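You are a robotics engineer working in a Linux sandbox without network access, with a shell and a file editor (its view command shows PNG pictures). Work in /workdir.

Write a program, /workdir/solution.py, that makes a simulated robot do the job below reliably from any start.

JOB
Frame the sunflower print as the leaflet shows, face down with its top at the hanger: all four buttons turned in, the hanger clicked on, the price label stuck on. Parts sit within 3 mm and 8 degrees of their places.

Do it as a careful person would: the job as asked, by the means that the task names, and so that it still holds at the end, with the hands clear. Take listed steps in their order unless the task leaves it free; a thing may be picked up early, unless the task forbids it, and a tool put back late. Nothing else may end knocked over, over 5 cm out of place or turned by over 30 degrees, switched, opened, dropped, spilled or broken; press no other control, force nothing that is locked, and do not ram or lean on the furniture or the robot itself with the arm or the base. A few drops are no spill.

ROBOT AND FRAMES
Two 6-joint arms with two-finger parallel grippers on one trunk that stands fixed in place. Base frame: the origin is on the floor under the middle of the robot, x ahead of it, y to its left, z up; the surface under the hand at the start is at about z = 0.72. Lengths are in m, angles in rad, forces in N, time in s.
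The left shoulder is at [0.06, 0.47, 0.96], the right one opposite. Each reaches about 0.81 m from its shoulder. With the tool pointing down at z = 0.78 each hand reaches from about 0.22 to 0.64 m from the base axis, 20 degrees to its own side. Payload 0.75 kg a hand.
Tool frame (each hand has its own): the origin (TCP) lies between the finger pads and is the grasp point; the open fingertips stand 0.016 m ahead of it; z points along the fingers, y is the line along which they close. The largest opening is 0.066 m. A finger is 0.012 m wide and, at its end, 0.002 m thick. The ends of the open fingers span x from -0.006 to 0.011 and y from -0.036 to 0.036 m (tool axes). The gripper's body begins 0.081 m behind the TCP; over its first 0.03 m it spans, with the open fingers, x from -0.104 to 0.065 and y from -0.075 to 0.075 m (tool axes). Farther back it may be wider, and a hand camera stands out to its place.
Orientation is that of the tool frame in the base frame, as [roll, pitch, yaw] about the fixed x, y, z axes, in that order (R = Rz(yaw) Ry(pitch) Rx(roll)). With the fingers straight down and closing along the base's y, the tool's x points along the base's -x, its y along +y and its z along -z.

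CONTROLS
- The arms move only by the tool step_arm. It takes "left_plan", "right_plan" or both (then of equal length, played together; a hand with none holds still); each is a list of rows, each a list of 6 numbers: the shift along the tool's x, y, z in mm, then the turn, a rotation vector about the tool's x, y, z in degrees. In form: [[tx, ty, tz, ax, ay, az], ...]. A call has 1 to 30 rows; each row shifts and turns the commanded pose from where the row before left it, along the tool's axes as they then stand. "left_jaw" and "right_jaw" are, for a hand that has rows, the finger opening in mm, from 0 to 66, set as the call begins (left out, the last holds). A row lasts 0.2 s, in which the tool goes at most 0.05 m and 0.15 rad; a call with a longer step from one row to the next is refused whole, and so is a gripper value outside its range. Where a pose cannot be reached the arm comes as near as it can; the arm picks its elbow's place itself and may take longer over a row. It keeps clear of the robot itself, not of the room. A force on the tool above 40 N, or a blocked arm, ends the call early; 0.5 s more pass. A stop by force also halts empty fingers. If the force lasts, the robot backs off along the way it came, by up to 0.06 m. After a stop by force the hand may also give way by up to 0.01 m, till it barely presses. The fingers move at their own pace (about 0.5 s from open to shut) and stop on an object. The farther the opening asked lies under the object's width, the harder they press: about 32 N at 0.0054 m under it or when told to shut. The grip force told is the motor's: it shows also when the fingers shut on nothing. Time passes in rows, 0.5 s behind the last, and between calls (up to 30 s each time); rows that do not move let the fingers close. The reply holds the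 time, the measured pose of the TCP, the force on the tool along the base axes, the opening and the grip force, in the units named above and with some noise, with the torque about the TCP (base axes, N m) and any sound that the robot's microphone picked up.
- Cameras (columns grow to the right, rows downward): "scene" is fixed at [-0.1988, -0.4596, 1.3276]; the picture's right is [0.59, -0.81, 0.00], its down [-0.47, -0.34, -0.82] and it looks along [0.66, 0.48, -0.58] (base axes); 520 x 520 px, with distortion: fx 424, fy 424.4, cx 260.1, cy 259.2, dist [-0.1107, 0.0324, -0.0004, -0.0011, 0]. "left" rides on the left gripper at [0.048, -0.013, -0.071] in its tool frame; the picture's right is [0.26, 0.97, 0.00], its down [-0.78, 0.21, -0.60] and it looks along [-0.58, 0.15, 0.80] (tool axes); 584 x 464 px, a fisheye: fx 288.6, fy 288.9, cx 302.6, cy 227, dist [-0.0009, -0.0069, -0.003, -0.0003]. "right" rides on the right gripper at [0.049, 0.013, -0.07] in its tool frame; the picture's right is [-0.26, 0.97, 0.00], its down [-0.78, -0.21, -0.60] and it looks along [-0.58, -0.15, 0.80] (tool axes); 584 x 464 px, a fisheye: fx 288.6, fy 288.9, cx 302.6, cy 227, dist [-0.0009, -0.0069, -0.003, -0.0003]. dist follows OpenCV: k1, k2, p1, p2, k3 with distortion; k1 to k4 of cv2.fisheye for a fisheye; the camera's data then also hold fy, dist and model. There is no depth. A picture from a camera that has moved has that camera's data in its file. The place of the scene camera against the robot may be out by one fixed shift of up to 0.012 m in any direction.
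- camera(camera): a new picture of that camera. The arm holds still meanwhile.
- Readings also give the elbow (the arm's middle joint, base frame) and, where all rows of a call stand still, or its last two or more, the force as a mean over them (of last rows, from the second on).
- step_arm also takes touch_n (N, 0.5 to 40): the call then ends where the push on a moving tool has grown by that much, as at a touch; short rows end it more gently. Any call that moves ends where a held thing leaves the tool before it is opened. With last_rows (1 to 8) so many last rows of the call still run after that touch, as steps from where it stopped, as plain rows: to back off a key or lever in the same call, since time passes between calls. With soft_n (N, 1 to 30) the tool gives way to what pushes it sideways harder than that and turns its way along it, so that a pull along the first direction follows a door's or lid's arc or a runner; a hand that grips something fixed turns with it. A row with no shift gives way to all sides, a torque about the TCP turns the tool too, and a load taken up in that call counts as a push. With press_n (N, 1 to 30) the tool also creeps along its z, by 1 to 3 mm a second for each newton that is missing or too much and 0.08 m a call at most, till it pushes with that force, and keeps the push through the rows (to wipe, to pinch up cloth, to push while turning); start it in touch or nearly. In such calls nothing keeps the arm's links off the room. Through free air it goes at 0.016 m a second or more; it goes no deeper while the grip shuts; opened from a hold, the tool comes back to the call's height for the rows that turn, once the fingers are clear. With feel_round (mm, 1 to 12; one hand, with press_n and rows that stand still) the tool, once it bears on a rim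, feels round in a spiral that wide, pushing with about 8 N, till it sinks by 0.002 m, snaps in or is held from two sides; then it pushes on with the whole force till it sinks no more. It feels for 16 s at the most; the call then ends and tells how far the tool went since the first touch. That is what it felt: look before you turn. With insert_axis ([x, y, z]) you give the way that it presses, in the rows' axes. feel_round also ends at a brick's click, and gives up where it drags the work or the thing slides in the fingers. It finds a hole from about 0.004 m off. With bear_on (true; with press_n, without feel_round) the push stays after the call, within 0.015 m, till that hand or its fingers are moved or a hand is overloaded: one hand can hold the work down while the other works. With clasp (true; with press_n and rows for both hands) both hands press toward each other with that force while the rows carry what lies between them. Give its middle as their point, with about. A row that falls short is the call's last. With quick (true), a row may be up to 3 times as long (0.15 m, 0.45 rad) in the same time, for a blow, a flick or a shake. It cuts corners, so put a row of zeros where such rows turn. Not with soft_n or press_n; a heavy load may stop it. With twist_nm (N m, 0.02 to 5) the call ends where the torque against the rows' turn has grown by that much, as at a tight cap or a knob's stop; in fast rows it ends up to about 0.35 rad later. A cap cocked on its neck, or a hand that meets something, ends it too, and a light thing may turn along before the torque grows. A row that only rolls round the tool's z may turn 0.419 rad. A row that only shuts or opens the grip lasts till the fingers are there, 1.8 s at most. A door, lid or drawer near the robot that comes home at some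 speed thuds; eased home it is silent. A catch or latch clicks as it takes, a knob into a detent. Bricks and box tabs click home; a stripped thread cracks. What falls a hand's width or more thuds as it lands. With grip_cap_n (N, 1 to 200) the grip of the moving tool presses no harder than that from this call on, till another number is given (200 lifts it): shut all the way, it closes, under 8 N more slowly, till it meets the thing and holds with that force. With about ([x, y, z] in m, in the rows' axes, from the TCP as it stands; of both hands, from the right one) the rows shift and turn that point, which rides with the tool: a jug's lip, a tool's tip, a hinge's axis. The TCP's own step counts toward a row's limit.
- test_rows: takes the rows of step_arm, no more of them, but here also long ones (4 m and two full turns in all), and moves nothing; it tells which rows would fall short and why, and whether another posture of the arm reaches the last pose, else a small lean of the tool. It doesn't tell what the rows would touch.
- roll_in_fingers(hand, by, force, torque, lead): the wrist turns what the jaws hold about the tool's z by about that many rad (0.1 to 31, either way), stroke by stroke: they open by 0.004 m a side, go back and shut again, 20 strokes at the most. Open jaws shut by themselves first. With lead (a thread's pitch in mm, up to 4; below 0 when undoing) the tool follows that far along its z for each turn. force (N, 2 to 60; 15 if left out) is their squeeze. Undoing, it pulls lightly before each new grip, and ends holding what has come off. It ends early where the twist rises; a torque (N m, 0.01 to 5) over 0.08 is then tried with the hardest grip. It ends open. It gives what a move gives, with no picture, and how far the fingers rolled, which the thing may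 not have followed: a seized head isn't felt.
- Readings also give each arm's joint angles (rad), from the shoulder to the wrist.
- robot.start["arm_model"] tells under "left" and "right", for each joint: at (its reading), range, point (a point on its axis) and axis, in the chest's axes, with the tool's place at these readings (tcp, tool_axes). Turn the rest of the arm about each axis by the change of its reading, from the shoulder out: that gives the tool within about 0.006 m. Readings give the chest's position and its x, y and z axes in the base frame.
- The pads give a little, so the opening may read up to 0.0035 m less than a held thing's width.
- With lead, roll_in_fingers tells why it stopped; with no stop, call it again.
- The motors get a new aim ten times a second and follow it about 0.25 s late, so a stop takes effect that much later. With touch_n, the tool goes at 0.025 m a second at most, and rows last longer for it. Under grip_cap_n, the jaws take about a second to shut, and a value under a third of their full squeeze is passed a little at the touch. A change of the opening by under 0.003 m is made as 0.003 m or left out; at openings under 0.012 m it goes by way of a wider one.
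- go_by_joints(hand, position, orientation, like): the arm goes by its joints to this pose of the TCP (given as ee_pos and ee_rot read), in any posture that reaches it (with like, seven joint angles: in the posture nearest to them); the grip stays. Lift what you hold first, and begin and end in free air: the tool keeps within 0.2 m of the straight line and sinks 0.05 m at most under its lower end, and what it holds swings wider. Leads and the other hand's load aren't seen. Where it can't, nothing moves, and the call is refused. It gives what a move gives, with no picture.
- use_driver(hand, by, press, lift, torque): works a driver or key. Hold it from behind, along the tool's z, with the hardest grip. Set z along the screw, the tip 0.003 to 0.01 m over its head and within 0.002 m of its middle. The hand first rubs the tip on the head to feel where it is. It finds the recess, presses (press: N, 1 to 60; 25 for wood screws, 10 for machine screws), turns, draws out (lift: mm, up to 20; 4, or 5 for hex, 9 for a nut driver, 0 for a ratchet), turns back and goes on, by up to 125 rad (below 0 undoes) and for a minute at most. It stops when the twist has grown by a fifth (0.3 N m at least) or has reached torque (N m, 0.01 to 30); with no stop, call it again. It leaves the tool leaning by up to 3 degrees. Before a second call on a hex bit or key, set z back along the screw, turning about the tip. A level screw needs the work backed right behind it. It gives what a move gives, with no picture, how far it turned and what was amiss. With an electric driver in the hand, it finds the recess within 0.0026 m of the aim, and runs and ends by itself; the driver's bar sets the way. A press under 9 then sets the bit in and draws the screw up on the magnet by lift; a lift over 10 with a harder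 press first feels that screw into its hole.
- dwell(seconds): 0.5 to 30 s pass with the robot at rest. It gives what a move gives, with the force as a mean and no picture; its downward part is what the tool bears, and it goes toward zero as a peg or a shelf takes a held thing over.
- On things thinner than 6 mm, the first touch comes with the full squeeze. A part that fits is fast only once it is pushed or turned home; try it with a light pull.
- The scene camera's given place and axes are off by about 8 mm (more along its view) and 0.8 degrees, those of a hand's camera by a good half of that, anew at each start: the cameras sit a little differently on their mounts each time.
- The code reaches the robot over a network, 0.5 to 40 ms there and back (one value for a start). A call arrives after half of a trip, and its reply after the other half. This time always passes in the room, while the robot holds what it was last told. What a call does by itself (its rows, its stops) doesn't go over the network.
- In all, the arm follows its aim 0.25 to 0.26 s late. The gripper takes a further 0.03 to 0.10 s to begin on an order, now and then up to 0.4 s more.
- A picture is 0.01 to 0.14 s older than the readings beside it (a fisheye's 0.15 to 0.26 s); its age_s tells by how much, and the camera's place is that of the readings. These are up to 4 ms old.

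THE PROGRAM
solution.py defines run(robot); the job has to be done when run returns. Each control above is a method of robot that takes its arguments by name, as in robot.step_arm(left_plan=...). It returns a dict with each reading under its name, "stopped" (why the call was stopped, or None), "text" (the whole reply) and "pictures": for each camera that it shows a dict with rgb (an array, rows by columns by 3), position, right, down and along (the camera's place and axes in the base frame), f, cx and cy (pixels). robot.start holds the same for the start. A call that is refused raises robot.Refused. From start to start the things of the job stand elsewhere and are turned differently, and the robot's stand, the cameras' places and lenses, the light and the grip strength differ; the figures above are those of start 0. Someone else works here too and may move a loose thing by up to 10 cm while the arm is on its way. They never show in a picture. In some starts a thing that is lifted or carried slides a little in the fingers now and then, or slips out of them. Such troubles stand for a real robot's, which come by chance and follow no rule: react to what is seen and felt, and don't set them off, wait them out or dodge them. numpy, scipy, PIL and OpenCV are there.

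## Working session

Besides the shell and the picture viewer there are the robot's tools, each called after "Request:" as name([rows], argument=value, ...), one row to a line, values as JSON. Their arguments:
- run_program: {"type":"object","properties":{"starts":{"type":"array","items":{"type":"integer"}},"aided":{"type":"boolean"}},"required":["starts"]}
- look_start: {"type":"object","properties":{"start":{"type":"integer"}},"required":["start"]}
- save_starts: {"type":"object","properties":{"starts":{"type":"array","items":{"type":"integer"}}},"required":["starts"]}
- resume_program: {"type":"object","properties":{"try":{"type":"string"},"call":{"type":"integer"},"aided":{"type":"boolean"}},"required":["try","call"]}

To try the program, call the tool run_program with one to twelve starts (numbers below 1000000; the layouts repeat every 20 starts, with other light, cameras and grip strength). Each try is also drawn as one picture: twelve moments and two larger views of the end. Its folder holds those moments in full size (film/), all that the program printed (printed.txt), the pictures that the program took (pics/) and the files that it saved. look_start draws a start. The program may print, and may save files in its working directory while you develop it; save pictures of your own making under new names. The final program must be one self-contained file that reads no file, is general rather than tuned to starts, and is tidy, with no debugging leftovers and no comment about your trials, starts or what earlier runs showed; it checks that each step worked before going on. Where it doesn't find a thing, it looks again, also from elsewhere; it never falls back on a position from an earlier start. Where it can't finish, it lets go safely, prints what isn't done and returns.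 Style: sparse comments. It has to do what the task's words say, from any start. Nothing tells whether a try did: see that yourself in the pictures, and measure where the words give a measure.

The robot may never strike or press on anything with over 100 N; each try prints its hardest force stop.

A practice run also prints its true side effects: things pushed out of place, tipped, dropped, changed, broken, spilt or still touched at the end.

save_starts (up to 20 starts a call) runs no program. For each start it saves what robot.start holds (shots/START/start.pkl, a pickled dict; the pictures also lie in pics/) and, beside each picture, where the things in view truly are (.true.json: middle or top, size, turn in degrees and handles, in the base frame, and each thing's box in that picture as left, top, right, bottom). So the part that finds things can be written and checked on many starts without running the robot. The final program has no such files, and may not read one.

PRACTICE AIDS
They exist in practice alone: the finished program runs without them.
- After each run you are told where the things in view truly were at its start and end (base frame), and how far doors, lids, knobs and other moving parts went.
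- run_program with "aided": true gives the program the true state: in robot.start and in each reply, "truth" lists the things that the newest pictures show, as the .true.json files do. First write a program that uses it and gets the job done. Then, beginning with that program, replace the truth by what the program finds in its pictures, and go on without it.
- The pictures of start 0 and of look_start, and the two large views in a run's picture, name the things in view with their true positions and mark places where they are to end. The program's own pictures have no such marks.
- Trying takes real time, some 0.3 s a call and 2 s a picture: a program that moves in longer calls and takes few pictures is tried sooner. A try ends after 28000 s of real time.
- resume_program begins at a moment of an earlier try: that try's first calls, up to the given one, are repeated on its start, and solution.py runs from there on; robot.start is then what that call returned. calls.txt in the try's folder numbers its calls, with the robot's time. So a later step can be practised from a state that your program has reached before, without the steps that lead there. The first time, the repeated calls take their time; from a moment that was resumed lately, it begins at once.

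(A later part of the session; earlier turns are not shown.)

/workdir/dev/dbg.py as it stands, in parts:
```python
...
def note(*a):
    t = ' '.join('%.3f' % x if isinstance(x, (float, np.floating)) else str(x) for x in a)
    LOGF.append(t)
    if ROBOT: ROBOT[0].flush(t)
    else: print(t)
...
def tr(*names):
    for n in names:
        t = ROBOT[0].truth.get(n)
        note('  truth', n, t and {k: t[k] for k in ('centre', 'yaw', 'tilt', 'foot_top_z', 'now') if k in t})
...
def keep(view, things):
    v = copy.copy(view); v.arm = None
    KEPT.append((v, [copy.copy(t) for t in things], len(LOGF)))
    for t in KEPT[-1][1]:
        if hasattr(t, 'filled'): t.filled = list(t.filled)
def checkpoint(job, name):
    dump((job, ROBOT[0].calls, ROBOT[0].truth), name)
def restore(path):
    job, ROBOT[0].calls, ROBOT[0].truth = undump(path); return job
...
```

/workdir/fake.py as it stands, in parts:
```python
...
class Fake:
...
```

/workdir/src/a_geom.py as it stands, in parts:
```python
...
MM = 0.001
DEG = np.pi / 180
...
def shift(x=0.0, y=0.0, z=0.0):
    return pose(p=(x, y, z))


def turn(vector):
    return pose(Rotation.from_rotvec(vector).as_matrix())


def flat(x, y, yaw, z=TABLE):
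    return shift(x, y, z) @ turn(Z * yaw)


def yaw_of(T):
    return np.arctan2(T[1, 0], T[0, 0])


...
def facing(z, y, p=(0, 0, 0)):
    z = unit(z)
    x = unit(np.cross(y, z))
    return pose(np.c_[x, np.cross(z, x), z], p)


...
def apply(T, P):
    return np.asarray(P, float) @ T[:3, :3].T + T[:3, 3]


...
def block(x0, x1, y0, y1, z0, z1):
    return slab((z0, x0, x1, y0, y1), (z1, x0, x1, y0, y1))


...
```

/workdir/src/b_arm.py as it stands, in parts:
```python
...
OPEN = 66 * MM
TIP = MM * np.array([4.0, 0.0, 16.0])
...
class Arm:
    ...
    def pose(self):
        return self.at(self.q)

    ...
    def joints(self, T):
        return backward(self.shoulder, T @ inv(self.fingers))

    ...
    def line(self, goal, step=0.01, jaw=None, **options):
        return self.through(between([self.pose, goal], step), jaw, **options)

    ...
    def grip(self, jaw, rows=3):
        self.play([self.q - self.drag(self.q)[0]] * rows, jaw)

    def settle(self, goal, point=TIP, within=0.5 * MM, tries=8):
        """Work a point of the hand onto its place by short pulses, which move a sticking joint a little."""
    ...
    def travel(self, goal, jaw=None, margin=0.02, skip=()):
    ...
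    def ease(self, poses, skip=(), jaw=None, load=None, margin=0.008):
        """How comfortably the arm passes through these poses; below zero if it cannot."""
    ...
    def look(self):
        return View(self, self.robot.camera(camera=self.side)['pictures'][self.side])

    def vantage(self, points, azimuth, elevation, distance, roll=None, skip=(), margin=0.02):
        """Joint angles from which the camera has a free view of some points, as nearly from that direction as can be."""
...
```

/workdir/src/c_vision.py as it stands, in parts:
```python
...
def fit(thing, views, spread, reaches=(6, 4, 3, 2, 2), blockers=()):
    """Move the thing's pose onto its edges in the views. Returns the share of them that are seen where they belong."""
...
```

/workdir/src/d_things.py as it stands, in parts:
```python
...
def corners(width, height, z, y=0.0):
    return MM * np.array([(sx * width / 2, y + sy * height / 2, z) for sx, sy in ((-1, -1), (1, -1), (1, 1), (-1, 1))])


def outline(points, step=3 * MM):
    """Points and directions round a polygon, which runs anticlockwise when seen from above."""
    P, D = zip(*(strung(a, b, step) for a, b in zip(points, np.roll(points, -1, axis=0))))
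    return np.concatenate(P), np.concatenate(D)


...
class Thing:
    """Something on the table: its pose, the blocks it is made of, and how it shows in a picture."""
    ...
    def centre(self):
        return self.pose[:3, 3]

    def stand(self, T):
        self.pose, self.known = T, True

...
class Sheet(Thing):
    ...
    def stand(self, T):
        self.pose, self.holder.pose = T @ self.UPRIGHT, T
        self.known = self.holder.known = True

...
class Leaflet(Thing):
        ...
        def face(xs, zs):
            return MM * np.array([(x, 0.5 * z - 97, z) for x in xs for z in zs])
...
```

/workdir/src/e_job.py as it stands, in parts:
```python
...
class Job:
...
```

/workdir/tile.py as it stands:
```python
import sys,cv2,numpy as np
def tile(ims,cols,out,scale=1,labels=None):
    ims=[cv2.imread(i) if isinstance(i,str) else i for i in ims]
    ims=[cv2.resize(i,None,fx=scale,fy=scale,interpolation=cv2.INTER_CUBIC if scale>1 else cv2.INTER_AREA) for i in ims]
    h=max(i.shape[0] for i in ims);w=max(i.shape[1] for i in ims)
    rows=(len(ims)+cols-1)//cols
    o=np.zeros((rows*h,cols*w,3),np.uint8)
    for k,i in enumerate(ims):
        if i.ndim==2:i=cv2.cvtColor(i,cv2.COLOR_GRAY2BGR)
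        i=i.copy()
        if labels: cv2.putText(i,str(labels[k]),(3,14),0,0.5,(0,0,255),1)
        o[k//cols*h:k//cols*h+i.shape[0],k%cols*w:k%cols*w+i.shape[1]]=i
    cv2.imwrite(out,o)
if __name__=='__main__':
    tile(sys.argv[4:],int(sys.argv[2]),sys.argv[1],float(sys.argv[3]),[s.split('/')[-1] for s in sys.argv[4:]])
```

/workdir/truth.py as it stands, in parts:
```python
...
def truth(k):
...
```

```bash
cd /workdir && cat src/g_buttons.py src/h_hanger.py dev/dbg.py dev/s6.py dev/s9.py dev/s12.py dev/s13.py dev/s14.py; cat build.sh notes.sh kept.py t22.py
```

```text
# ---------------------------------------------------------------- the buttons

BUTTONS = {'top': (41.8, -85.8, 0), 'right': (60.6, -12, 90), 'left': (-60.6, 12, -90), 'bottom': (-10, 85.8, 180)}
TURNED = 94 * DEG


def button_pose(frame, name, angle):
    x, y, parked = BUTTONS[name]
    return frame.pose @ shift(x * MM, y * MM, frame.TOP * MM) @ turn(Z * (parked * DEG + angle))


def button_angle(frame, name, view):
    """How far the button is turned in, or None if it is not in view."""
    angles = np.arange(-12, 103, 1.5) * DEG
    tab = MM * np.array([(x, y, 1.5) for x in (8, 11, 14, 17) for y in (-2.5, 0, 2.5)] + [(x, 0, z) for x in (9, 12, 15) for z in (5, 9)])
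    uv = view.project(np.array([apply(button_pose(frame, name, angle), tab) for angle in angles]))
    score = (sample(brass(view.colours()), uv) * view.sees(uv)).mean(1)
    weight = np.maximum(score - 0.7 * score.max(), 0)
    note('button', name, score.max(), angles @ weight / weight.sum() / DEG)
    return angles @ weight / weight.sum() if score.max() > 0.4 else None


def refit_frame(job, view):
    share = fit(job.frame, [view], np.repeat([5 * MM, 0.02], 3), (12, 8, 5, 3, 2, 1.5))
    note('frame', share, job.frame.centre / MM, yaw_of(job.frame.pose) / DEG); keep(view, [job.frame])
    return share


def turn_button(job, name, angle):
    """Pinch the button's fin and turn it about its pivot."""
    frame, options = job.frame, []

    def hand(hold, angle, height=0.0):
        return shift(z=height) @ button_pose(frame, name, angle) @ hold

    for arm, half, lean in itertools.product(job.arms, (1, -1), (0, 15, -15, 25, -25, 35, -35)):
        hold = shift((12 - lean / 15) * MM, 0, 3.5 * MM) @ turn(Y * lean * DEG) @ facing(-Z, Y * half)
        hold = hold @ shift(*-TIP) @ shift(z=-5 * MM * abs(np.sin(lean * DEG)))
        poses = [hand(hold, angle, 0.04)] + [hand(hold, a) for a in np.linspace(angle, TURNED, 5)] + [hand(hold, TURNED, 0.04)]
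        options.append((arm.ease(poses, [frame], 0.024, margin=0) - abs(lean) / 150, arm, hold, lean))
    ease, arm, hold, lean = max(options, key=lambda option: option[0])
    note('turn', name, arm.side, lean, ease)
    arm.travel(arm.joints(hand(hold, angle, 0.04)), OPEN)
    refit_frame(job, arm.look())
    arm.line(hand(hold, angle, 0.012), 0.006, 0.024)
    arm.settle(hand(hold, angle, 0.012), within=MM, tries=4)
    arm.line(hand(hold, angle), 0.004)
    note('at', arm.settle(hand(hold, angle), within=MM, tries=5) / MM)
    arm.grip(0)
    note('gap', arm.gap / MM)
    arm.through([hand(hold, a) for a in np.arange(angle, TURNED, 5 * DEG)], free=False)
    arm.grip(0.024)
    arm.line(shift(z=0.05) @ arm.pose)
    arm.grip(OPEN)
    view = arm.look()
    refit_frame(job, view)
    job.park(arm)
    tr(name + ' turn button')
    return button_angle(frame, name, view)


# ---------------------------------------------------------------- the hanger

SEAT = shift(0, -91.6 * MM, 16.2 * MM) @ turn(Z * np.pi)
LYING = [5 * MM, 3 * MM, 5 * MM, 0.02, 0.3, 0.02]
ALL_ROUND = np.arange(0, 360, 10) * DEG


def pinch(lean, half, y, z):
    """The hand's pose on the hanger, closing along its plate and leaning from its z toward its y."""
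    return facing(-heading(np.pi / 2, (90 - lean) * DEG), X * half, MM * np.array([0, y, z])) @ shift(*-TIP)


def spot_hanger(hanger, view, centre, radius):
    score, T = search(hanger, [view], centre, radius, ALL_ROUND, 1.5 * MM)
    fits = []
    for half in (0, np.pi):
        hanger.pose = T @ about(-5 * MM * Y, Z * half) @ hanger.ON_SIDE
        fits.append((fit(hanger, [view], LYING, (10, 6, 4, 3, 2, 1.5)), hanger.pose))
    share, hanger.pose = max(fits, key=lambda option: option[0])
    note('hanger', score, [round(f[0], 2) for f in fits], apply(hanger.pose, 2.5 * MM * Z), yaw_of(hanger.pose) / DEG)
    keep(view, [hanger])
    return score > 0.4 and share > 0.55


def find_hanger(job):
    hanger, arm = job.hanger, job.left
    spots = [hanger.centre[:2]] if hanger.known else []
    hanger.known = False
    for spot in spots + [(0.34, 0.22), (0.34, 0.35), (0.45, 0.2), (0.28, 0.1)]:
        arm.travel(arm.vantage(np.r_[spot, TABLE] + corners(160, 160, 0), np.pi, 60 * DEG, 0.24), OPEN)
        score, T = search(hanger, [arm.look()], spot, 0.15, ALL_ROUND, 2.5 * MM)
        note('search hanger', score, T[:2, 3])
        if score > 0.3:
            arm.travel(arm.vantage(T[:3, 3] + corners(50, 50, 5), np.pi, 65 * DEG, 0.15), OPEN)
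            if spot_hanger(hanger, arm.look(), T[:2, 3], 0.03):
                hanger.known = True
                return
    raise Trouble('the hanger was not found')


def take_hanger(job, arm, hold, width):
    hanger = job.hanger
    arm.travel(arm.joints(shift(z=0.035) @ hanger.pose @ hold), OPEN, 0.012)
    if not spot_hanger(hanger, arm.look(), hanger.centre[:2], 0.012):
        raise Trouble('the hanger is no longer where it was')
    tr('picture hanger')
    hanger.pose = flat(*hanger.centre[:2], yaw_of(hanger.pose)) @ hanger.ON_SIDE
    goal = hanger.pose @ hold
    for height in (0.014, 0):
        arm.line(shift(z=height) @ goal, 0.005, width + 0.02)
        note('settle', arm.settle(shift(z=height) @ goal, within=0.7 * MM) / MM)
    keep(arm.look(), [hanger])
    arm.grip(0)
    note('gap', arm.gap / MM)
    arm.load, hanger.known = (hanger, inv(arm.pose) @ hanger.pose), False
    arm.line(shift(z=0.04) @ goal, 0.008, free=False)


def fitting_holds(job, arm, T):
    """Slanted holds that serve both on the lying hanger and at its seat."""
    seat, skip = job.frame.pose @ SEAT, [job.hanger, job.frame]
    holds = [pinch(lean, -1, 0, 6.8) for lean in (39, 42, 45)]
    return [(min(arm.ease([shift(z=h) @ T @ hold for h in (0.035, 0)], [job.hanger], 0.042, margin=0),
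                 arm.ease([shift(z=h) @ seat @ hold for h in (0.035, 0)], skip, 0.022, margin=0.004)), hold) for hold in holds]


def turn_hanger(job, arm):
    """Lay the hanger where it can be taken at a slant."""
    hanger, options = job.hanger, []
    for x, y, yaw in itertools.product((0.38, 0.41), (0.15, 0.17), (-90, -75)):
        goal = flat(x, y, yaw * DEG) @ hanger.ON_SIDE
        ease = max(option[0] for option in fitting_holds(job, arm, goal))
        for half in (1, -1):
            hold = pinch(90, half, -2.5, 0.75)
            poses = [shift(z=h) @ T @ hold for T in (hanger.pose, goal) for h in (0.035, 0)]
            options.append((min(ease, arm.ease(poses[:2], [hanger], 0.06, margin=0), arm.ease(poses[2:], [hanger], 0.06, margin=0)), goal, hold))
    ease, goal, hold = max(options, key=lambda option: option[0])
    note('turn hanger', ease, goal[:2, 3], yaw_of(goal) / DEG)
    take_hanger(job, arm, hold, 0.04)
    arm.travel(arm.joints(shift(z=0.04) @ goal @ hold))
    arm.line(shift(z=MM) @ goal @ hold, 0.006, free=False)
    arm.load = None
    hanger.stand(goal)
    arm.grip(OPEN)
    arm.line(shift(z=0.04) @ goal @ hold)
    spot_hanger(hanger, arm.look(), hanger.centre[:2], 0.02)
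    tr('picture hanger')


def watch_hanger(job, arm):
    frame, (hanger, grip) = job.frame, arm.load
    own, other = arm.look(), arm.other.look()
    hanger.pose = arm.pose @ grip
    shares = fit_together([frame, hanger], [np.repeat([5 * MM, 0.02], 3), [0.5 * MM, 2 * MM, 2 * MM, 0.1, 0.02, 0.02]], own, other)
    arm.load = (hanger, inv(arm.pose) @ hanger.pose)
    note('watch', np.array(shares).round(2), (change(grip, arm.load[1]) / MM).round(1), 'to seat', (change(frame.pose @ SEAT, hanger.pose) / MM).round(1),
         'frame', (frame.centre / MM).round(1), yaw_of(frame.pose) / DEG)
    keep(own, [frame, hanger]); keep(other, [frame, hanger]); tr('picture hanger', 'picture frame')
    return min(shares)


def fit_hanger(job):
    frame, hanger, arm = job.frame, job.hanger, job.left
    job.drag_frame(0.48, 0.01)
    find_hanger(job)
    turn_hanger(job, arm)
    ease, hold = max(fitting_holds(job, arm, hanger.pose), key=lambda option: option[0])
    note('hold', ease)
    take_hanger(job, arm, hold, 0.022)

    def hand(height):
        return frame.pose @ SEAT @ shift(z=height * MM) @ inv(arm.load[1])

    arm.travel(arm.joints(hand(35)))
    other = arm.other
    other.travel(other.vantage(apply(frame.pose @ SEAT, corners(50, 20, 5)), yaw_of(frame.pose) + 20 * DEG, 35 * DEG, 0.16), OPEN)
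    checkpoint(job, 'hover')


# ---- development only
import pickle, time
np.set_printoptions(precision=4, suppress=True, linewidth=170)
LOGF = []
def note(*a):
    t = ' '.join('%.3f' % x if isinstance(x, (float, np.floating)) else str(x) for x in a)
    LOGF.append(t)
    if ROBOT: ROBOT[0].flush(t)
    else: print(t)
ROBOT = []
class Spy:
    def __init__(s, robot):
        s.r = robot; s.start = robot.start; s.Refused = robot.Refused; s.calls = 0; s.truth = {}; s.last = robot.start; s.t = robot.start.get('time', 0); s.take(robot.start)
        s.f = open('notes.txt', 'w'); ROBOT[:] = [s]
    def flush(s, t): s.f.write('[%d %.0fs] %s\n' % (s.calls, s.t, t)); s.f.flush()
    def take(s, r):
        s.t = r.get('time', s.t)
        for th in r.get('truth') or []:
            n = th['name']
            if n == 'sheet holder':
                near = [k for k, t in s.truth.items() if k.startswith(n) and length(np.subtract(t['centre'], th['centre'])[:2]) < 0.05]
                n = near[0] if near else n + str(len(s.truth))
            s.truth[n] = th
    def __getattr__(s, n):
        f = getattr(s.r, n)
        def g(*a, **k):
            r = f(*a, **k); s.calls += 1; s.take(r)
            if n != 'camera': s.prev, s.last = s.last, r
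            if r.get('stopped'): s.flush('STOPPED ' + str(r['stopped'])[:150])
            if 'out of reach' in r.get('text', '') and n != 'test_rows': s.flush('SHORT ' + r['text'][r['text'].index('out of reach'):][:150])
            if 'sound' in r.get('text', ''): s.flush('SOUND ' + r['text'][r['text'].index('sound'):][:100])
            return r
        return g
def tr(*names):
    for n in names:
        t = ROBOT[0].truth.get(n)
        note('  truth', n, t and {k: t[k] for k in ('centre', 'yaw', 'tilt', 'foot_top_z', 'now') if k in t})
class Pk(pickle.Pickler):
    def persistent_id(s, o):
        if isinstance(o, Spy): return 'robot'
        if isinstance(o, (type, type(note))) and globals().get(o.__name__) is o and o.__module__ == Spy.__module__: return 'c:' + o.__name__
    def reducer_override(s, o):
        if globals().get(type(o).__name__) is type(o) and type(o).__module__ == Spy.__module__:
            d = dict(o.__dict__)
            if isinstance(o, View): d['rgb'] = d['rgb'].astype(np.float16)
            import copyreg
            return copyreg._reconstructor, (type(o), object, None), d
        return NotImplemented
class Upk(pickle.Unpickler):
    def persistent_load(s, p): return (ROBOT[0] if ROBOT else None) if p == 'robot' else globals()[p[2:]]
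def dump(o, name):
    with open(name + '.pkl', 'wb') as f: Pk(f).dump(o)
    if ROBOT: note('dumped', name)
def undump(path):
    return Upk(open(path, 'rb')).load()
def fix(views):
    for v in views: v.rgb = v.rgb.astype(np.float32)
    return views
LAGS = []
_play = Arm.play
def play(self, aims, jaw=None, **o):
    q0 = self.q; r = _play(self, aims, jaw, **o)
    LAGS.append((self.side, q0, np.array(aims), self.q, self.force)); return r
Arm.play = play
import copy
KEPT = []
def keep(view, things):
    v = copy.copy(view); v.arm = None
    KEPT.append((v, [copy.copy(t) for t in things], len(LOGF)))
    for t in KEPT[-1][1]:
        if hasattr(t, 'filled'): t.filled = list(t.filled)
def checkpoint(job, name):
    dump((job, ROBOT[0].calls, ROBOT[0].truth), name)
def restore(path):
    job, ROBOT[0].calls, ROBOT[0].truth = undump(path); return job
def experiment(body):
    def run(robot):
        robot = Spy(robot)
        try: body(robot)
        finally: dump(KEPT, 'kept'); dump(LAGS, 'lags')
    return run
def trh(sheet):
    hs = [t for n, t in ROBOT[0].truth.items() if n.startswith('sheet holder')]
    t = min(hs, key=lambda t: length(np.array(t['centre'])[:2] - sheet.holder.pose[:2, 3]))
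    note('  holder', t['centre'], t['yaw'], t['tilt'])
@experiment
def run(robot):
    job = Job(robot)
    job.take_stock(job.survey())
    job.move_frame(flat(0.41, 0, -90 * DEG))
    for a in job.arms: job.park(a)
    checkpoint(job, 'squared')
    for sheet in job.sheets:
        lay_sheet(job, sheet)
    for a in job.arms: job.park(a)
    checkpoint(job, 'filled')
@experiment
def run(robot):
    job = restore('/workdir/runs/024_start15/filled.pkl')
    for a in job.arms: a.balanced = True
    for name in BUTTONS:
        turn_button(job, name, 0)
    checkpoint(job, 'buttoned')
    h = robot.truth['picture hanger']; note(h); note(robot.truth['price label']); note(robot.truth['label feeder']); note(robot.truth['hanger block'])
    c = np.array(h['centre']); arm = job.left; views = []
    for az, el, d in ((0, 80, 0.115), (90, 45, 0.125), (180, 45, 0.125), (-90, 45, 0.125), (135, 35, 0.13), (30, 50, 0.125)):
        arm.travel(arm.vantage(c, az * DEG, el * DEG, d, margin=0.008), OPEN, 0.008); views.append(arm.look()); keep(views[-1], [])
    job.park(arm)
    c = np.array(robot.truth['price label']['centre']); arm = job.right
    for az, el, d in ((180, 80, 0.14), (-90, 35, 0.15), (180, 30, 0.15), (90, 35, 0.15), (-120, 15, 0.17)):
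        arm.travel(arm.vantage(c, az * DEG, el * DEG, d, margin=0.015), OPEN, 0.015); views.append(arm.look()); keep(views[-1], [])
    job.park(arm)
@experiment
def run(robot):
    job = restore('/workdir/runs/033_start15/hover.pkl')
    frame, hanger, arm, other = job.frame, job.hanger, job.left, job.right
    def hand(height): return frame.pose @ SEAT @ shift(z=height * MM) @ inv(arm.load[1])
    def watch():
        own, oth = arm.look(), other.look()
        sh = fit_together([frame], [np.repeat([5 * MM, 0.02], 3)], own, oth)
        hanger.pose = arm.pose @ arm.load[1]
        keep(own, [frame, hanger]); keep(oth, [frame, hanger])
        h, f = robot.truth['picture hanger'], robot.truth['picture frame']
        note(np.round(sh, 2), 'to seat', (change(frame.pose @ SEAT, hanger.pose) / MM).round(1), 'true', apply(inv(flat(*f['centre'][:2], f['yaw'] * DEG) @ SEAT), h['centre']) / MM, h['yaw'], h['tilt'], h['foot_top_z'], f['centre'], f['yaw'], arm.force)
    def extra(r): return [l for l in r['text'].split('\n') if l[:4] not in ('left', 'righ', 'ches', 'time')], r['left_ft_force'], r.get('left_mean force')
    watch()
    for height in (6,):
        arm.line(hand(height), 0.004)
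        note('settle', arm.settle(hand(height), apply(arm.load[1], -6 * MM * Z)) / MM)
        watch()
    arm.line(hand(-2), 0.002, free=False)
    watch()
    for n in (6, 12, 18, 24, 30):
        arm.press([], n, 10)
        note(n, extra(robot.prev))
        watch()
    arm.load = None
    arm.grip(0.05)
    arm.line(shift(z=0.04) @ arm.pose)
    arm.grip(OPEN)
    keep(arm.look(), [frame, hanger]); keep(other.look(), [frame, hanger]); tr('picture hanger', 'picture frame')
    job.park(arm); job.park(other)
    checkpoint(job, 'hung')
@experiment
def run(robot):
    job = restore('/workdir/runs/035_start15/placed.pkl')
    frame, hanger, arm, other = job.frame, job.hanger, job.left, job.right
    def extra(r): return [l for l in r['text'].split('\n') if l[:4] not in ('left', 'righ', 'ches', 'time')], r['left_ft_force'], r.get('left_mean force')
    opts = [frame.pose @ SEAT @ pinch(0, half, 0, 11) for half in (1, -1)]
    note([arm.ease([T], [frame, hanger], 0.01) for T in opts])
    T = max(opts, key=lambda T: arm.ease([T], [frame, hanger], 0.01))
    arm.travel(arm.joints(shift(z=0.035) @ T), OPEN)
    refit_frame(job, arm.look())
    T = max([frame.pose @ SEAT @ pinch(0, half, 0, 11) for half in (1, -1)], key=lambda T: arm.ease([T], [frame, hanger], 0.01))
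    arm.line(shift(z=0.006) @ T, 0.006, 0.012)
    arm.settle(shift(z=0.006) @ T, within=MM)
    arm.line(T, 0.003, free=False)
    q = arm.q; base = q - arm.drag(q)[0]
    for n in (5, 10, 15, 20, 25, 30, 35, 40):
        ok = arm.play([base + arm.strain(-Z * n)] * 5)
        note(n, extra(robot.last), (change(T, arm.pose) / MM).round(1))
        keep(arm.look(), [frame]); tr('picture hanger', 'picture frame')
        if not ok: break
    arm.play([base] * 3)
    arm.line(shift(z=0.04) @ T)
    arm.grip(OPEN)
    keep(arm.look(), [frame]); tr('picture hanger', 'picture frame')
    job.park(arm)
    checkpoint(job, 'hung')
@experiment
def run(robot):
    job = restore('/workdir/runs/036_start15/hung.pkl')
    arm = job.right; L = job.leaflet.pose
    for x in (0.14, 0.05):
        c = apply(L, MM * np.array([x / MM, 0.5 * 50 - 97, 50]))
        arm.travel(arm.vantage(c, yaw_of(L) - np.pi / 2, 30 * DEG, 0.15, margin=0.01), OPEN, 0.01); keep(arm.look(), [job.leaflet])
    c = np.array(robot.truth['price label']['centre'])
    for az, el, d in ((-90, 10, 0.17), (-110, 0, 0.17)):
        arm.travel(arm.vantage(c - 0.02 * X, az * DEG, el * DEG, d, margin=0.012), OPEN, 0.012); keep(arm.look(), [job.feeder])
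#!/bin/bash
# build.sh [experiment]
cd /workdir
if [ -n "$1" ]; then cat src/[a-y]*.py dev/dbg.py dev/$1.py > solution.py; else cat src/[a-z]*.py > solution.py; fi
python -m py_compile solution.py
#!/bin/bash
R=$(ls -d /workdir/runs/* | tail -${1:-1} | head -1); echo $R; cat $R/notes.txt | grep -v -e 'sight ' -e calibrated -e 'dumped [kl]' | sed "s/'centre': //; s/'foot_top_z': //; s/np.float64//g; s/  */ /g"; tail -4 $R/printed.txt
from lib import *
import sys
# kept.py run cols scale [indices] [-n no overlay]
a=[x for x in sys.argv[1:] if x[0]!='-' or x[1].isdigit()]
run=last(None if a[0]=='l' else a[0]) if len(a[0])<3 or a[0][0]!='0' else glob.glob('/workdir/runs/%s*'%a[0])[0]
K=undump(run+'/kept.pkl'); print(run,len(K))
idx=[int(x) for x in a[3:]] or range(len(K)); k=float(a[2]); ims=[]
for i in idx:
    v,things,n=K[i]; fix([v])
    things=[t for t in things if hasattr(t,'edges')] if '-n' not in sys.argv else []
    ims.append(over(v,things,k,crop='-c' in sys.argv and bool(things)))
show(ims,int(a[1]),labels=list(idx))
from lib import *
import sys
K=undump(glob.glob('/workdir/runs/%s*'%sys.argv[1])[0]+'/kept.pkl'); ims=[]
for i in map(int,sys.argv[3:]):
    v,th,_=K[i]; fix([v]); h=th[-1]
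    k=float(sys.argv[2]); im=over(v,th,k,crop=False)
    U=v.project(apply(h.pose,corners(60,24,5))); c=U.mean(0); r=max(np.ptp(U,axis=0).max()*0.6,50)
    a=np.maximum((c-r)*k,0).astype(int); b=((c+r)*k).astype(int); ims.append(im[a[1]:b[1],a[0]:b[0]])
show(ims,3,labels=sys.argv[3:])
```

```bash
cd /workdir && cat lib.py fake.py t24.py truth.py; ls runs; cat runs/036_start15/notes.txt | cut -c1-260; python - <<'E'
import json
d=json.load(open('/workdir/shots/15/pics/000_scene.true.json'))
print(type(d))
for t in (d if isinstance(d,list) else d['things']): print(t)
E
```

```text
import glob
for _f in sorted(glob.glob('/workdir/src/[a-y]*.py'))+['/workdir/dev/dbg.py']: exec(compile(open(_f).read(),_f,'exec'))
from tile import tile
def show(ims,cols=1,out='/workdir/v/a.png',scale=1,labels=None): tile([np.ascontiguousarray(np.clip(i,0,255).astype(np.uint8)[...,::-1]) if i.ndim==3 else np.clip(i,0,255).astype(np.uint8) for i in ims],cols,out,scale,labels)
def big(v,k=1): return cv2.resize(np.clip(v.rgb,0,255).astype(np.uint8),None,fx=k,fy=k,interpolation=cv2.INTER_CUBIC)
def draw(im,uv,col=(255,0,0),k=1):
    for u,v in uv:
        if np.isfinite(u) and abs(u)<3000 and abs(v)<3000: cv2.circle(im,(int(round(((u+.5)*k-.5)*8)),int(round(((v+.5)*k-.5)*8))),5,col,-1,cv2.LINE_AA,3)
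    return im
def over(v,things,k=2,crop=True,pad=25):
    im=big(v,k); U=[]
    for t,col in zip(things,[(255,0,0),(0,0,255),(0,255,0),(255,0,255),(0,255,255)]*3):
        eye=apply(inv(t.pose),v.pose[:3,3]); P=t.edges(eye)[0]
        if not len(P): continue
        P=P[~shadowed(P,eye,t.solids)]; uv=v.project(apply(t.pose,P)); U.append(uv); draw(im,uv[v.sees(uv)],col,k)
    if crop:
        U=np.concatenate(U); a=np.maximum((U.min(0)-pad)*k,0).astype(int); b=((U.max(0)+pad)*k).astype(int); im=im[a[1]:b[1],a[0]:b[0]]
    return im
def last(k=None,n=1):
    r=sorted(glob.glob('/workdir/runs/*_start%s'%('*' if k is None else k))); return r[-n]
from lib import *
class Fake:
    class Refused(Exception): pass
    def __init__(s,k):
        s.start=pickle.load(open(f'/workdir/shots/{k}/start.pkl','rb')); s.T={n:pose(Rotation.from_euler('xyz',s.start[n+'_ee_rot']).as_matrix(),s.start[n+'_ee_pos']) for n in ('left','right')}; s.rows=0; s.gap={'left':.066,'right':.066}
    def reply(s):
        r={'stopped':None,'text':''}
        for n,T in s.T.items(): r.update({n+'_ee_pos':T[:3,3],n+'_ee_rot':Rotation.from_matrix(T[:3,:3]).as_euler('xyz'),n+'_finger_gap':s.gap[n],n+'_ft_force':[0,0,0]})
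        return r
    def go_by_joints(s,**k): return s.reply()
    def step_arm(s,**k):
        for n in s.T:
            for row in k.get(n+'_plan',[]): s.T[n]=nudge(s.T[n],np.array(row)*np.repeat([MM,DEG],3)); s.rows+=1
            if n+'_jaw' in k: s.gap[n]=k[n+'_jaw']*MM
        return s.reply()
from fake import *
from truth import truth
job=Job(Fake(15)); job.unseen.known=False
for a in job.arms: a.raw=a.joints(facing(-Z, Y, (0.3, 0.38 * a.sign, 0.99)))
arm=job.right
def hold(skew,slope,half):
    tip=MM*np.array([18*np.sin(skew*DEG),-37.5+10,0])
    return shift(*tip)@turn(Z*skew*DEG)@turn(-X*slope*DEG)@facing(Y,Z*half)@shift(*-TIP)
slopes=(5,15,25,35,45,55,65,75)
tab={}
for k in range(20):
    f=truth(k)['label feeder']; job.feeder.stand(flat(*f['centre'][:2],f['yaw']*DEG))
    L=job.feeder.pose@shift(0,-.045,.075); out=[]
    for skew in (0,20,40,60,80,100,-20,-40,-60):
        best=None
        for slope in slopes:
            e=[arm.ease([L@hold(skew,slope,h)@shift(z=-d) for d in (0,.025)],[],0.02,margin=0.002) for h in (1,-1)]
            if max(e)>0: best='%2d%s'%(slope,'+-'[int(np.argmax(e))]); break
        out.append(best or '  .')
    print('%2d'%k,L[:2,3].round(2),'%4d'%f['yaw'],' '.join(out))
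import json,glob
def truth(k):
    d={}
    for c in ['scene','left','right']:
        try: t=json.load(open(f'shots/{k}/pics/000_{c}.true.json'))
        except: continue
        for th in t['things']:
            n=th['name']
            if n=='sheet holder': n+=str(th['centre'])
            d.setdefault(n,th)
    return d
002_start3
003_start13
004_start13
005_start13
006_start13
007_start13
008_start13
009_start0
009_start6
010_start0
010_start13
010_start27
011_start14
011_start15
011_start6
011_start9
012_start9
013_start7
014_start7
015_start7
016_start7
017_start7
018_start7
019_start7
020_start7
021_start14
021_start2
021_start7
022_start14
023_start14
024_start12
024_start15
025_start15
026_start15
027_start15
028_start15
029_start1
030_start15
031_start15
032_start15
033_start15
034_start15
035_start15
036_start15
037_start15
[455 957s] [np.float64(0.37033992625719836), np.float64(0.38455379772649)]
[458 966s] frame 0.427 [471.2554  10.3336 717.997 ] -78.204
[469 978s] 5 ([], [2.6, -4.8, 6.8], [2.75, -3.81, 6.64]) [ 0.5  0.3 -3.1 -5.1  1.4 -0.5]
[470 978s]   truth picture hanger {'centre': [0.384, -0.012, 0.739], 'yaw': 102.0, 'tilt': 0, 'foot_top_z': [0.73, 0.748]}
[470 978s]   truth picture frame {'centre': [0.474, 0.006, 0.728], 'yaw': -78.0, 'tilt': 0, 'foot_top_z': [0.72, 0.736]}
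[471 980s] 10 (['heard: snap'], [1.8, -3.2, 16.0], [1.22, -2.43, 15.33]) [ 0.7  0.5 -2.  -7.1  1.2  0.5]
[472 980s]   truth picture hanger {'centre': [0.384, -0.012, 0.738], 'yaw': 102.0, 'tilt': 0, 'foot_top_z': [0.73, 0.747]}
[472 980s]   truth picture frame {'centre': [0.474, 0.006, 0.728], 'yaw': -78.0, 'tilt': 0, 'foot_top_z': [0.72, 0.736]}
[473 982s] 15 ([], [-0.5, -0.2, 19.9], [3.2, -5.29, 20.78]) [  0.6   0.4  -2.  -11.2   3.1   0.5]
[474 982s]   truth picture hanger {'centre': [0.384, -0.012, 0.738], 'yaw': 102.0, 'tilt': 0, 'foot_top_z': [0.73, 0.747]}
[474 982s]   truth picture frame {'centre': [0.474, 0.006, 0.728], 'yaw': -78.0, 'tilt': 0, 'foot_top_z': [0.72, 0.736]}
[475 983s] 20 ([], [7.3, -11.0, 27.7], [6.3, -9.3, 27.11]) [  0.6   0.4  -1.9 -11.2   3.1   0.5]
[476 983s]   truth picture hanger {'centre': [0.384, -0.012, 0.738], 'yaw': 101.0, 'tilt': 0, 'foot_top_z': [0.73, 0.747]}
[476 983s]   truth picture frame {'centre': [0.474, 0.006, 0.728], 'yaw': -78.0, 'tilt': 0, 'foot_top_z': [0.72, 0.736]}
[477 985s] 25 ([], [-5.8, 8.0, 27.4], [-4.74, 7.05, 26.64]) [ 0.5  0.3 -1.9 -9.1  1.1  0.5]
[478 985s]   truth picture hanger {'centre': [0.384, -0.012, 0.738], 'yaw': 102.0, 'tilt': 0, 'foot_top_z': [0.73, 0.747]}
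[478 985s]   truth picture frame {'centre': [0.474, 0.006, 0.728], 'yaw': -78.0, 'tilt': 0, 'foot_top_z': [0.72, 0.736]}
[479 986s] 30 ([], [2.4, -2.1, 36.6], [2.78, -3.42, 36.89]) [ 0.6  0.4 -1.7 -9.2  3.2  0.5]
[480 986s]   truth picture hanger {'centre': [0.384, -0.012, 0.738], 'yaw': 101.0, 'tilt': 0, 'foot_top_z': [0.73, 0.747]}
[480 986s]   truth picture frame {'centre': [0.474, 0.007, 0.728], 'yaw': -78.0, 'tilt': 0, 'foot_top_z': [0.72, 0.736]}
[481 987s] STOPPED stopped in row 3 (left hand): the force on the tool passed its limit at 44 N (the readings are from after the stop); the commanded pose is now the mea
[482 988s] 35 (['stops so far: 1, the hardest at 44 N'], [0.2, 0.3, -0.6], None) [ 0.9 -0.1 -2.8 -7.2  3.2  0.5]
[483 988s]   truth picture hanger {'centre': [0.384, -0.012, 0.738], 'yaw': 102.0, 'tilt': 0, 'foot_top_z': [0.73, 0.747]}
[483 988s]   truth picture frame {'centre': [0.474, 0.007, 0.728], 'yaw': -78.0, 'tilt': 0, 'foot_top_z': [0.72, 0.736]}
[487 992s]   truth picture hanger {'centre': [0.384, -0.012, 0.738], 'yaw': 102.0, 'tilt': 0, 'foot_top_z': [0.73, 0.747]}
[487 992s]   truth picture frame {'centre': [0.474, 0.007, 0.728], 'yaw': -78.0, 'tilt': 0, 'foot_top_z': [0.72, 0.736]}
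[489 1001s] dumped hung
[489 1001s] dumped kept
[489 1001s] dumped lags
<class 'dict'>
{'name': 'picture frame', 'centre': [0.494, 0.07, 0.728], 'size': [0.151, 0.201, 0.016], 'yaw': -51.0, 'tilt': 0, 'foot_top_z': [0.72, 0.736], 'box': [213, 272, 322, 339]}
{'name': 'glass pane', 'centre': [0.469, 0.365, 0.802], 'size': [0.102, 0.152, 0.002], 'yaw': -91.0, 'tilt': 89, 'foot_top_z': [0.726, 0.878], 'box': [193, 333, 226, 426]}
{'name': 'window mat', 'centre': [0.546, -0.289, 0.802], 'size': [0.102, 0.152, 0.002], 'yaw': -70.0, 'tilt': 91, 'foot_top_z': [0.726, 0.878]}
{'name': 'sunflower print', 'centre': [0.574, 0.339, 0.802], 'size': [0.102, 0.152, 0.002], 'yaw': -86.0, 'tilt': 89, 'foot_top_z': [0.726, 0.878], 'box': [147, 306, 181, 397]}
{'name': 'backing board', 'centre': [0.68, -0.171, 0.802], 'size': [0.102, 0.152, 0.003], 'yaw': -59.0, 'tilt': 90, 'foot_top_z': [0.726, 0.878], 'box': [232, 161, 239, 230]}
{'name': 'price label', 'centre': [0.326, -0.27, 0.795], 'size': [0.05, 0.075, 0.0], 'yaw': -111.0, 'tilt': 0, 'foot_top_z': [0.795, 0.796]}
{'name': 'picture hanger', 'centre': [0.322, 0.352, 0.725], 'size': [0.04, 0.01, 0.017], 'yaw': 114.0, 'tilt': 90, 'foot_top_z': [0.72, 0.73], 'box': [285, 421, 296, 443]}
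{'name': 'label feeder', 'centre': [0.368, -0.286, 0.757], 'size': [0.12, 0.118, 0.075], 'yaw': -111.0, 'tilt': 0, 'foot_top_z': [0.72, 0.795], 'box': [336, 198, 382, 247]}
{'name': 'top turn button', 'centre': [0.46, -0.024, 0.741], 'handles': [[0.462, -0.025, 0.744]], 'moves': 'turns', 'axis': [0.0, 0.0, 1.0], 'pivot': [0.454, -0.016, 0.736], 'now': 0.0, 'shut_open': [0.0, 90.0]}
{'name': 'left turn button', 'centre': [0.458, 0.119, 0.741], 'handles': [[0.456, 0.118, 0.744]], 'moves': 'turns', 'axis': [0.0, 0.0, 1.0], 'pivot': [0.466, 0.125, 0.736], 'now': 0.0, 'shut_open': [0.0, 90.0], 'box': [265, 315, 277, 323]}
{'name': 'hanger block', 'centre': [0.39, 0.34, 0.729], 'size': [0.07, 0.044, 0.018], 'yaw': -90.0, 'tilt': 0, 'foot_top_z': [0.72, 0.738], 'box': [239, 392, 277, 434]}
{'name': 'sheet holder', 'centre': [0.544, -0.29, 0.731], 'size': [0.124, 0.068, 0.022], 'yaw': -70.0, 'tilt': 0, 'foot_top_z': [0.72, 0.742], 'box': [290, 200, 317, 227]}
{'name': 'bottom turn button', 'centre': [0.549, 0.14, 0.741], 'handles': [[0.547, 0.141, 0.744]], 'moves': 'turns', 'axis': [0.0, 0.0, 1.0], 'pivot': [0.555, 0.132, 0.736], 'now': 0.0, 'shut_open': [0.0, 90.0], 'box': [225, 308, 231, 317]}
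{'name': 'right turn button', 'centre': [0.531, 0.022, 0.741], 'handles': [[0.532, 0.023, 0.744]], 'moves': 'turns', 'axis': [0.0, 0.0, 1.0], 'pivot': [0.523, 0.016, 0.736], 'now': 0.0, 'shut_open': [0.0, 90.0], 'box': [255, 277, 266, 284]}
{'name': 'sheet holder', 'centre': [0.47, 0.365, 0.731], 'size': [0.124, 0.068, 0.022], 'yaw': -91.0, 'tilt': 0, 'foot_top_z': [0.72, 0.742], 'box': [178, 374, 244, 444]}
{'name': 'sheet holder', 'centre': [0.576, 0.339, 0.731], 'size': [0.124, 0.068, 0.022], 'yaw': -86.0, 'tilt': 0, 'foot_top_z': [0.72, 0.742], 'box': [137, 352, 200, 413]}
```

```bash
cd /workdir && rm -f v/a.png; python kept.py 026 3 1.0 -5 -4 -3 -n && cp v/a.png v/b.png && python kept.py 037 2 1.2 0 1 2 3 -n
```

```text
/workdir/runs/026_start15 19
/workdir/runs/037_start15 4
```

View /workdir/v/b.png

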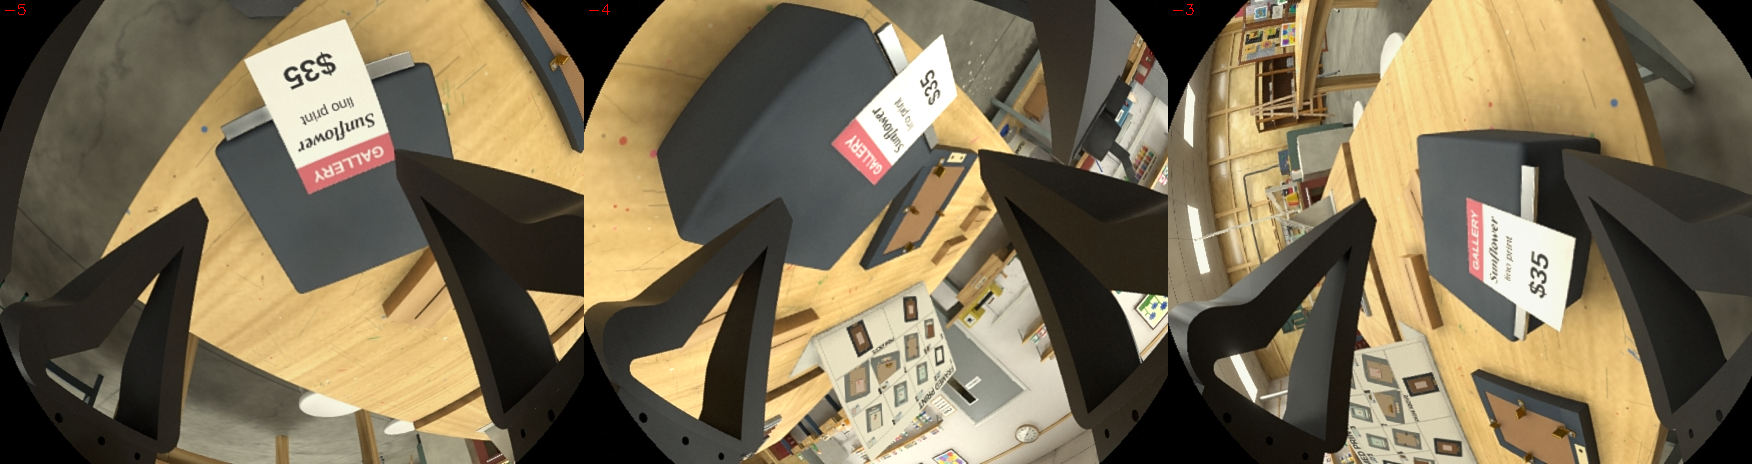

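View /workdir/v/a.png

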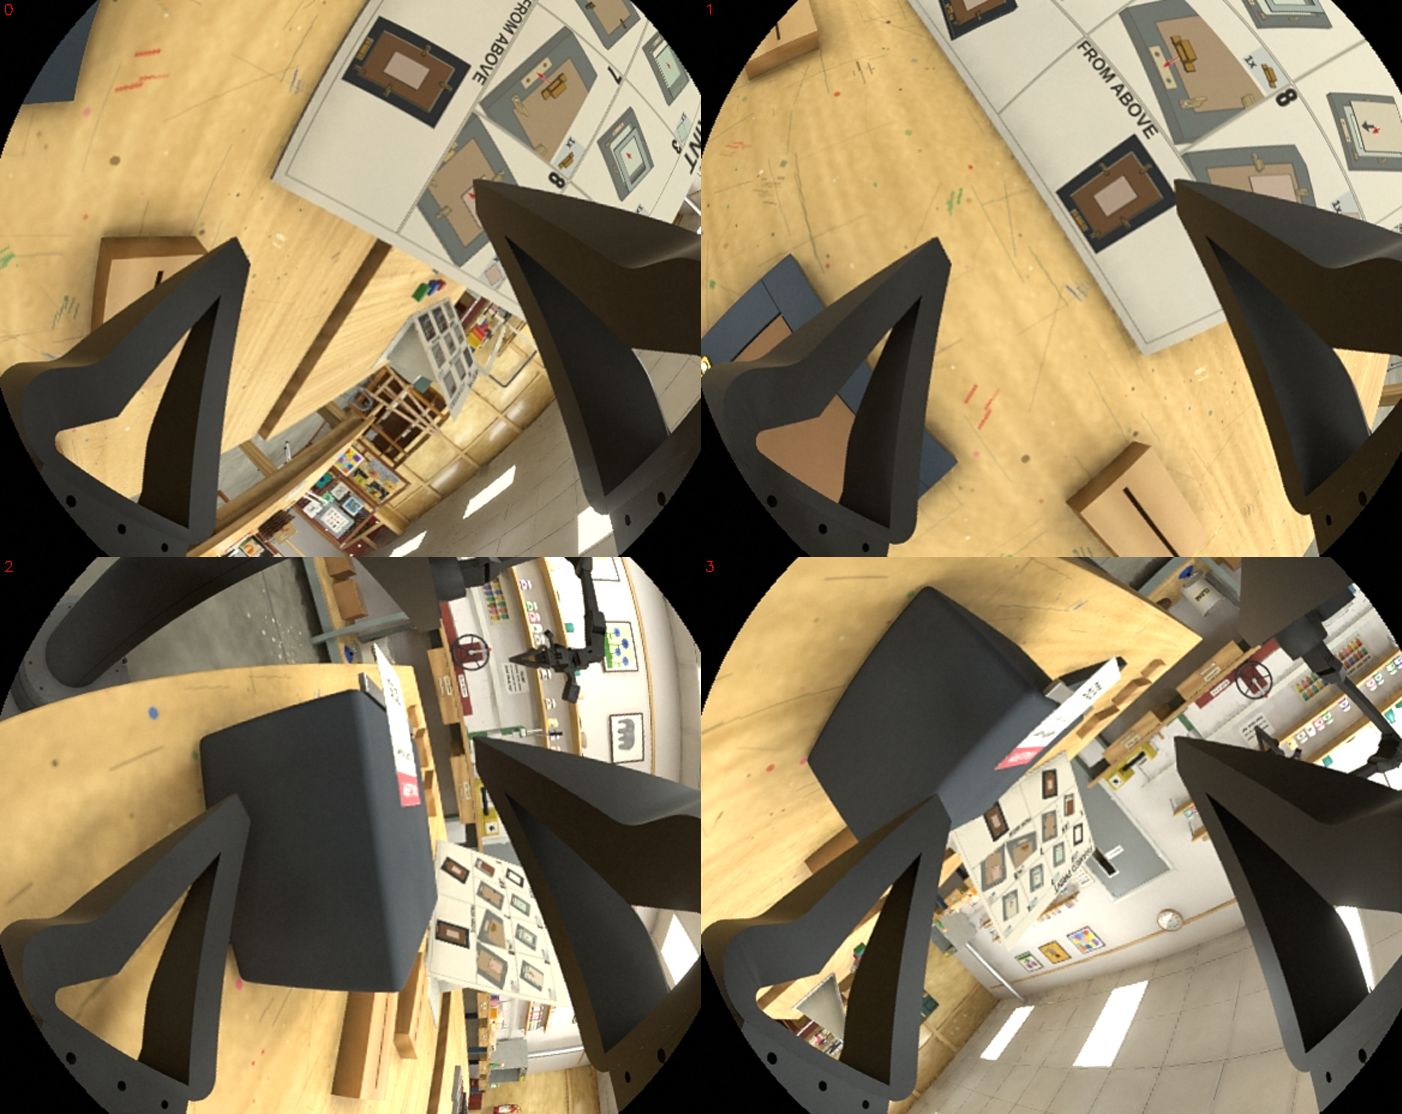

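View /workdir/start0/pics/000_scene.png

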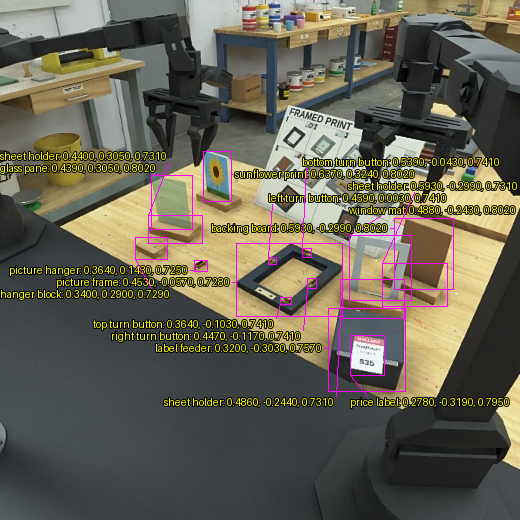

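```bash
cd /workdir && cat > t24.py <<'E'
from fake import *
from truth import truth
job=Job(Fake(15)); job.unseen.known=False
for a in job.arms: a.raw=a.joints(facing(-Z, Y, (0.3, 0.38 * a.sign, 0.99)))
arm=job.right
def hold(skew,slope,half):
    tip=MM*np.array([18*np.sin(skew*DEG),-37.5+10,0])
    return shift(*tip)@turn(Z*skew*DEG)@turn(-X*slope*DEG)@facing(Y,Z*half)@shift(*-TIP)
slopes=(5,15,25,35,45,55,65,75)
sk=(-80,-60,-40,-20,0,20,40,60,80,100)
print(' '*20,' '.join('%3d'%s for s in sk))
for k in range(20):
    t=truth(k)
    if 'label feeder' not in t: print(k,[n for n in t if 'label' in n]); continue
    f=t['label feeder']; job.feeder.stand(flat(*f['centre'][:2],f['yaw']*DEG))
    L=job.feeder.pose@shift(0,-.045,.075); out=[]
    for skew in sk:
        best=None
        for slope in slopes:
            e=[arm.ease([L@hold(skew,slope,h)@shift(z=-d) for d in (0,.025)],[],0.02,margin=0.002) for h in (1,-1)]
            if max(e)>0: best='%2d%s'%(slope,'+-'[int(np.argmax(e))]); break
        out.append(best or '  .')
    print('%2d'%k,'%.2f %.2f'%tuple(L[:2,3]),'%5d '%f['yaw'],' '.join(out))
E
python t24.py; python - <<'E'
import pickle
s=pickle.load(open('/workdir/shots/15/start.pkl','rb'))
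for j in s['arm_model']['right']['joints'] if 'joints' in s['arm_model']['right'] else s['arm_model']['right']: print(j)
print(s['arm_model']['right'].keys() if isinstance(s['arm_model']['right'],dict) else '')
E
```

```text
                     -80 -60 -40 -20   0  20  40  60  80 100
 0 0.28 -0.32   -69  65- 75- 75- 75- 75- 75+ 65+ 55+  5+ 55+
 1 0.26 -0.31   -59    .   .   .   . 75+ 75+ 65+  5+  5+ 55+
 2 0.32 -0.34  -110   5+  5- 45- 55- 65- 65- 75- 75+ 45+ 55+
 3 0.32 -0.29   -93   5- 45- 55- 65- 65- 75- 75+ 55+  5+ 55+
 4 0.32 -0.28  -122  25+ 15+ 15- 55+ 65- 65- 65- 75- 75+ 55+
 5 0.32 -0.30  -124  25+ 15+ 15- 45- 65- 65- 65- 75- 75+ 55+
 6 0.26 -0.28   -92  55- 75-   .   .   .   .   .   . 65+ 55+
 7 0.31 -0.36   -81  45- 55- 65- 65- 75- 75+ 55+ 45+  5+ 55+
 8 0.30 -0.32  -103   5- 45- 65+ 65- 65- 65- 75- 75+ 55+ 55+
 9 0.31 -0.27  -114  25+ 15- 45- 65- 65- 65- 65- 75- 55+ 55+
10 0.28 -0.34   -74  65+ 65- 75- 65- 75- 75+ 65+ 55+  5+ 55+
11 0.27 -0.27   -93  55+ 65- 75- 75- 75- 75- 75- 75+ 55+ 55+
12 0.32 -0.27  -100  15+ 35- 55+ 65- 65- 65- 75- 75+ 35+ 55+
13 0.30 -0.31   -60  65+ 65- 65- 65- 75- 75+ 45+  5+  5- 55+
14 ['price label']
15 0.33 -0.27  -111  25+  5- 35- 55- 65- 65- 75- 75- 45+ 55+
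16 0.29 -0.34   -66  65- 65- 65- 65- 75- 75+ 55+  5+  5- 55+
17 0.25 -0.33   -90  75-   .   .   .   .   .   .   . 75+ 55+
18 0.31 -0.35  -106   5+ 15- 55+ 65- 65- 65- 75- 75+ 45+ 55+
19 0.27 -0.36   -92  55+ 75- 75- 75- 75-   .   . 75+ 55+ 55+
at
range
point
axis
slides
tcp
tool_axes
dict_keys(['at', 'range', 'point', 'axis', 'slides', 'tcp', 'tool_axes'])
```

```bash
cd /workdir && python - <<'E'
import pickle
s=pickle.load(open('/workdir/shots/15/start.pkl','rb'))
print(s['arm_model']['right']['range'])
E
cat >> src/d_things.py <<'E'


class Label(Thing):
    """x across, y toward its red heading, z out of its face."""
    SIZE = (50.0, 75.0)
    ON_FEEDER = shift(0, -45 * MM, 75.3 * MM)
    contrast, least = (0.3, 0, 0.7), 50

    def __init__(self):
        Thing.__init__(self, 'price label', [block(-25, 25, -37.5, 37.5, -0.2, 0)])

    def edges(self, eye):
        P, D = outline(corners(*self.SIZE, 0), 2 * MM)
        return P, D, np.full(len(P), np.sign(eye[2]))
E
cat > dev/s15.py <<'E'
def extra(r): return [l for l in r['text'].split('\n') if l[:4] not in ('left', 'righ', 'ches', 'time')]
@experiment
def run(robot):
    job = restore('/workdir/runs/036_start15/hung.pkl')
    arm, other, feeder, frame = job.right, job.left, job.feeder, job.frame
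    label = job.label = Label()
    label.pose = feeder.pose @ label.ON_FEEDER
    arm.travel(arm.vantage(apply(label.pose, corners(60, 85, 0)), -120 * DEG, 65 * DEG, 0.15), OPEN)
    v = arm.look()
    note(fit(label, [v], [0.01, 0.01, 0.003, 0.02, 0.02, 0.1], (16, 12, 8, 5, 3, 2)), label.centre, yaw_of(label.pose) / DEG, label.pose[:3, 2]); keep(v, [label]); tr('price label')
    label.pose = flat(*label.centre[:2], yaw_of(label.pose), label.centre[2])
    feeder.pose = flat(*apply(label.pose, 0.045 * Y)[:2], yaw_of(label.pose))
    other.travel(other.vantage(apply(label.pose, corners(60, 85, 0)), 80 * DEG, 15 * DEG, 0.2), OPEN)
    checkpoint(job, 'atlabel')
    def hold(skew, slope, half):
        tip = MM * np.array([18 * np.sin(skew * DEG), -37.5 + 10, 0])
        return shift(*tip) @ turn(Z * skew * DEG) @ turn(-X * slope * DEG) @ facing(Y, Z * half) @ shift(*-TIP)
    def both(t):
        keep(arm.look(), [label]); keep(other.look(), [label]); note(t, arm.gap / MM, arm.force, extra(robot.last)); tr('price label', 'label feeder')
    H = hold(-60, 12, -1); T = label.pose @ H
    arm.travel(arm.joints(T @ shift(z=-0.03)), 0.02, 0.008)
    note(arm.settle(T @ shift(z=-0.02), within=MM) / MM)
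    arm.line(T, 0.004)
    note(arm.settle(T, within=MM) / MM)
    both('at')
    arm.grip(0)
    both('shut')
    for h in (0.01, 0.025, 0.05, 0.08):
        arm.line(shift(z=h) @ T, 0.004, free=False)
        both('up %g' % h)
    checkpoint(job, 'peeled')
    arm.grip(0.03)
    both('open')
    robot.dwell(seconds=3)
    both('open later')
E
./build.sh s15
```

```text
[[-3.05433, 3.05433], [-1.81514, 1.22173], [0.0, 0.0], [0.03491, 3.10669], [-3.05433, 3.05433], [-1.8326, 2.19911], [-3.05433, 3.05433]]
```

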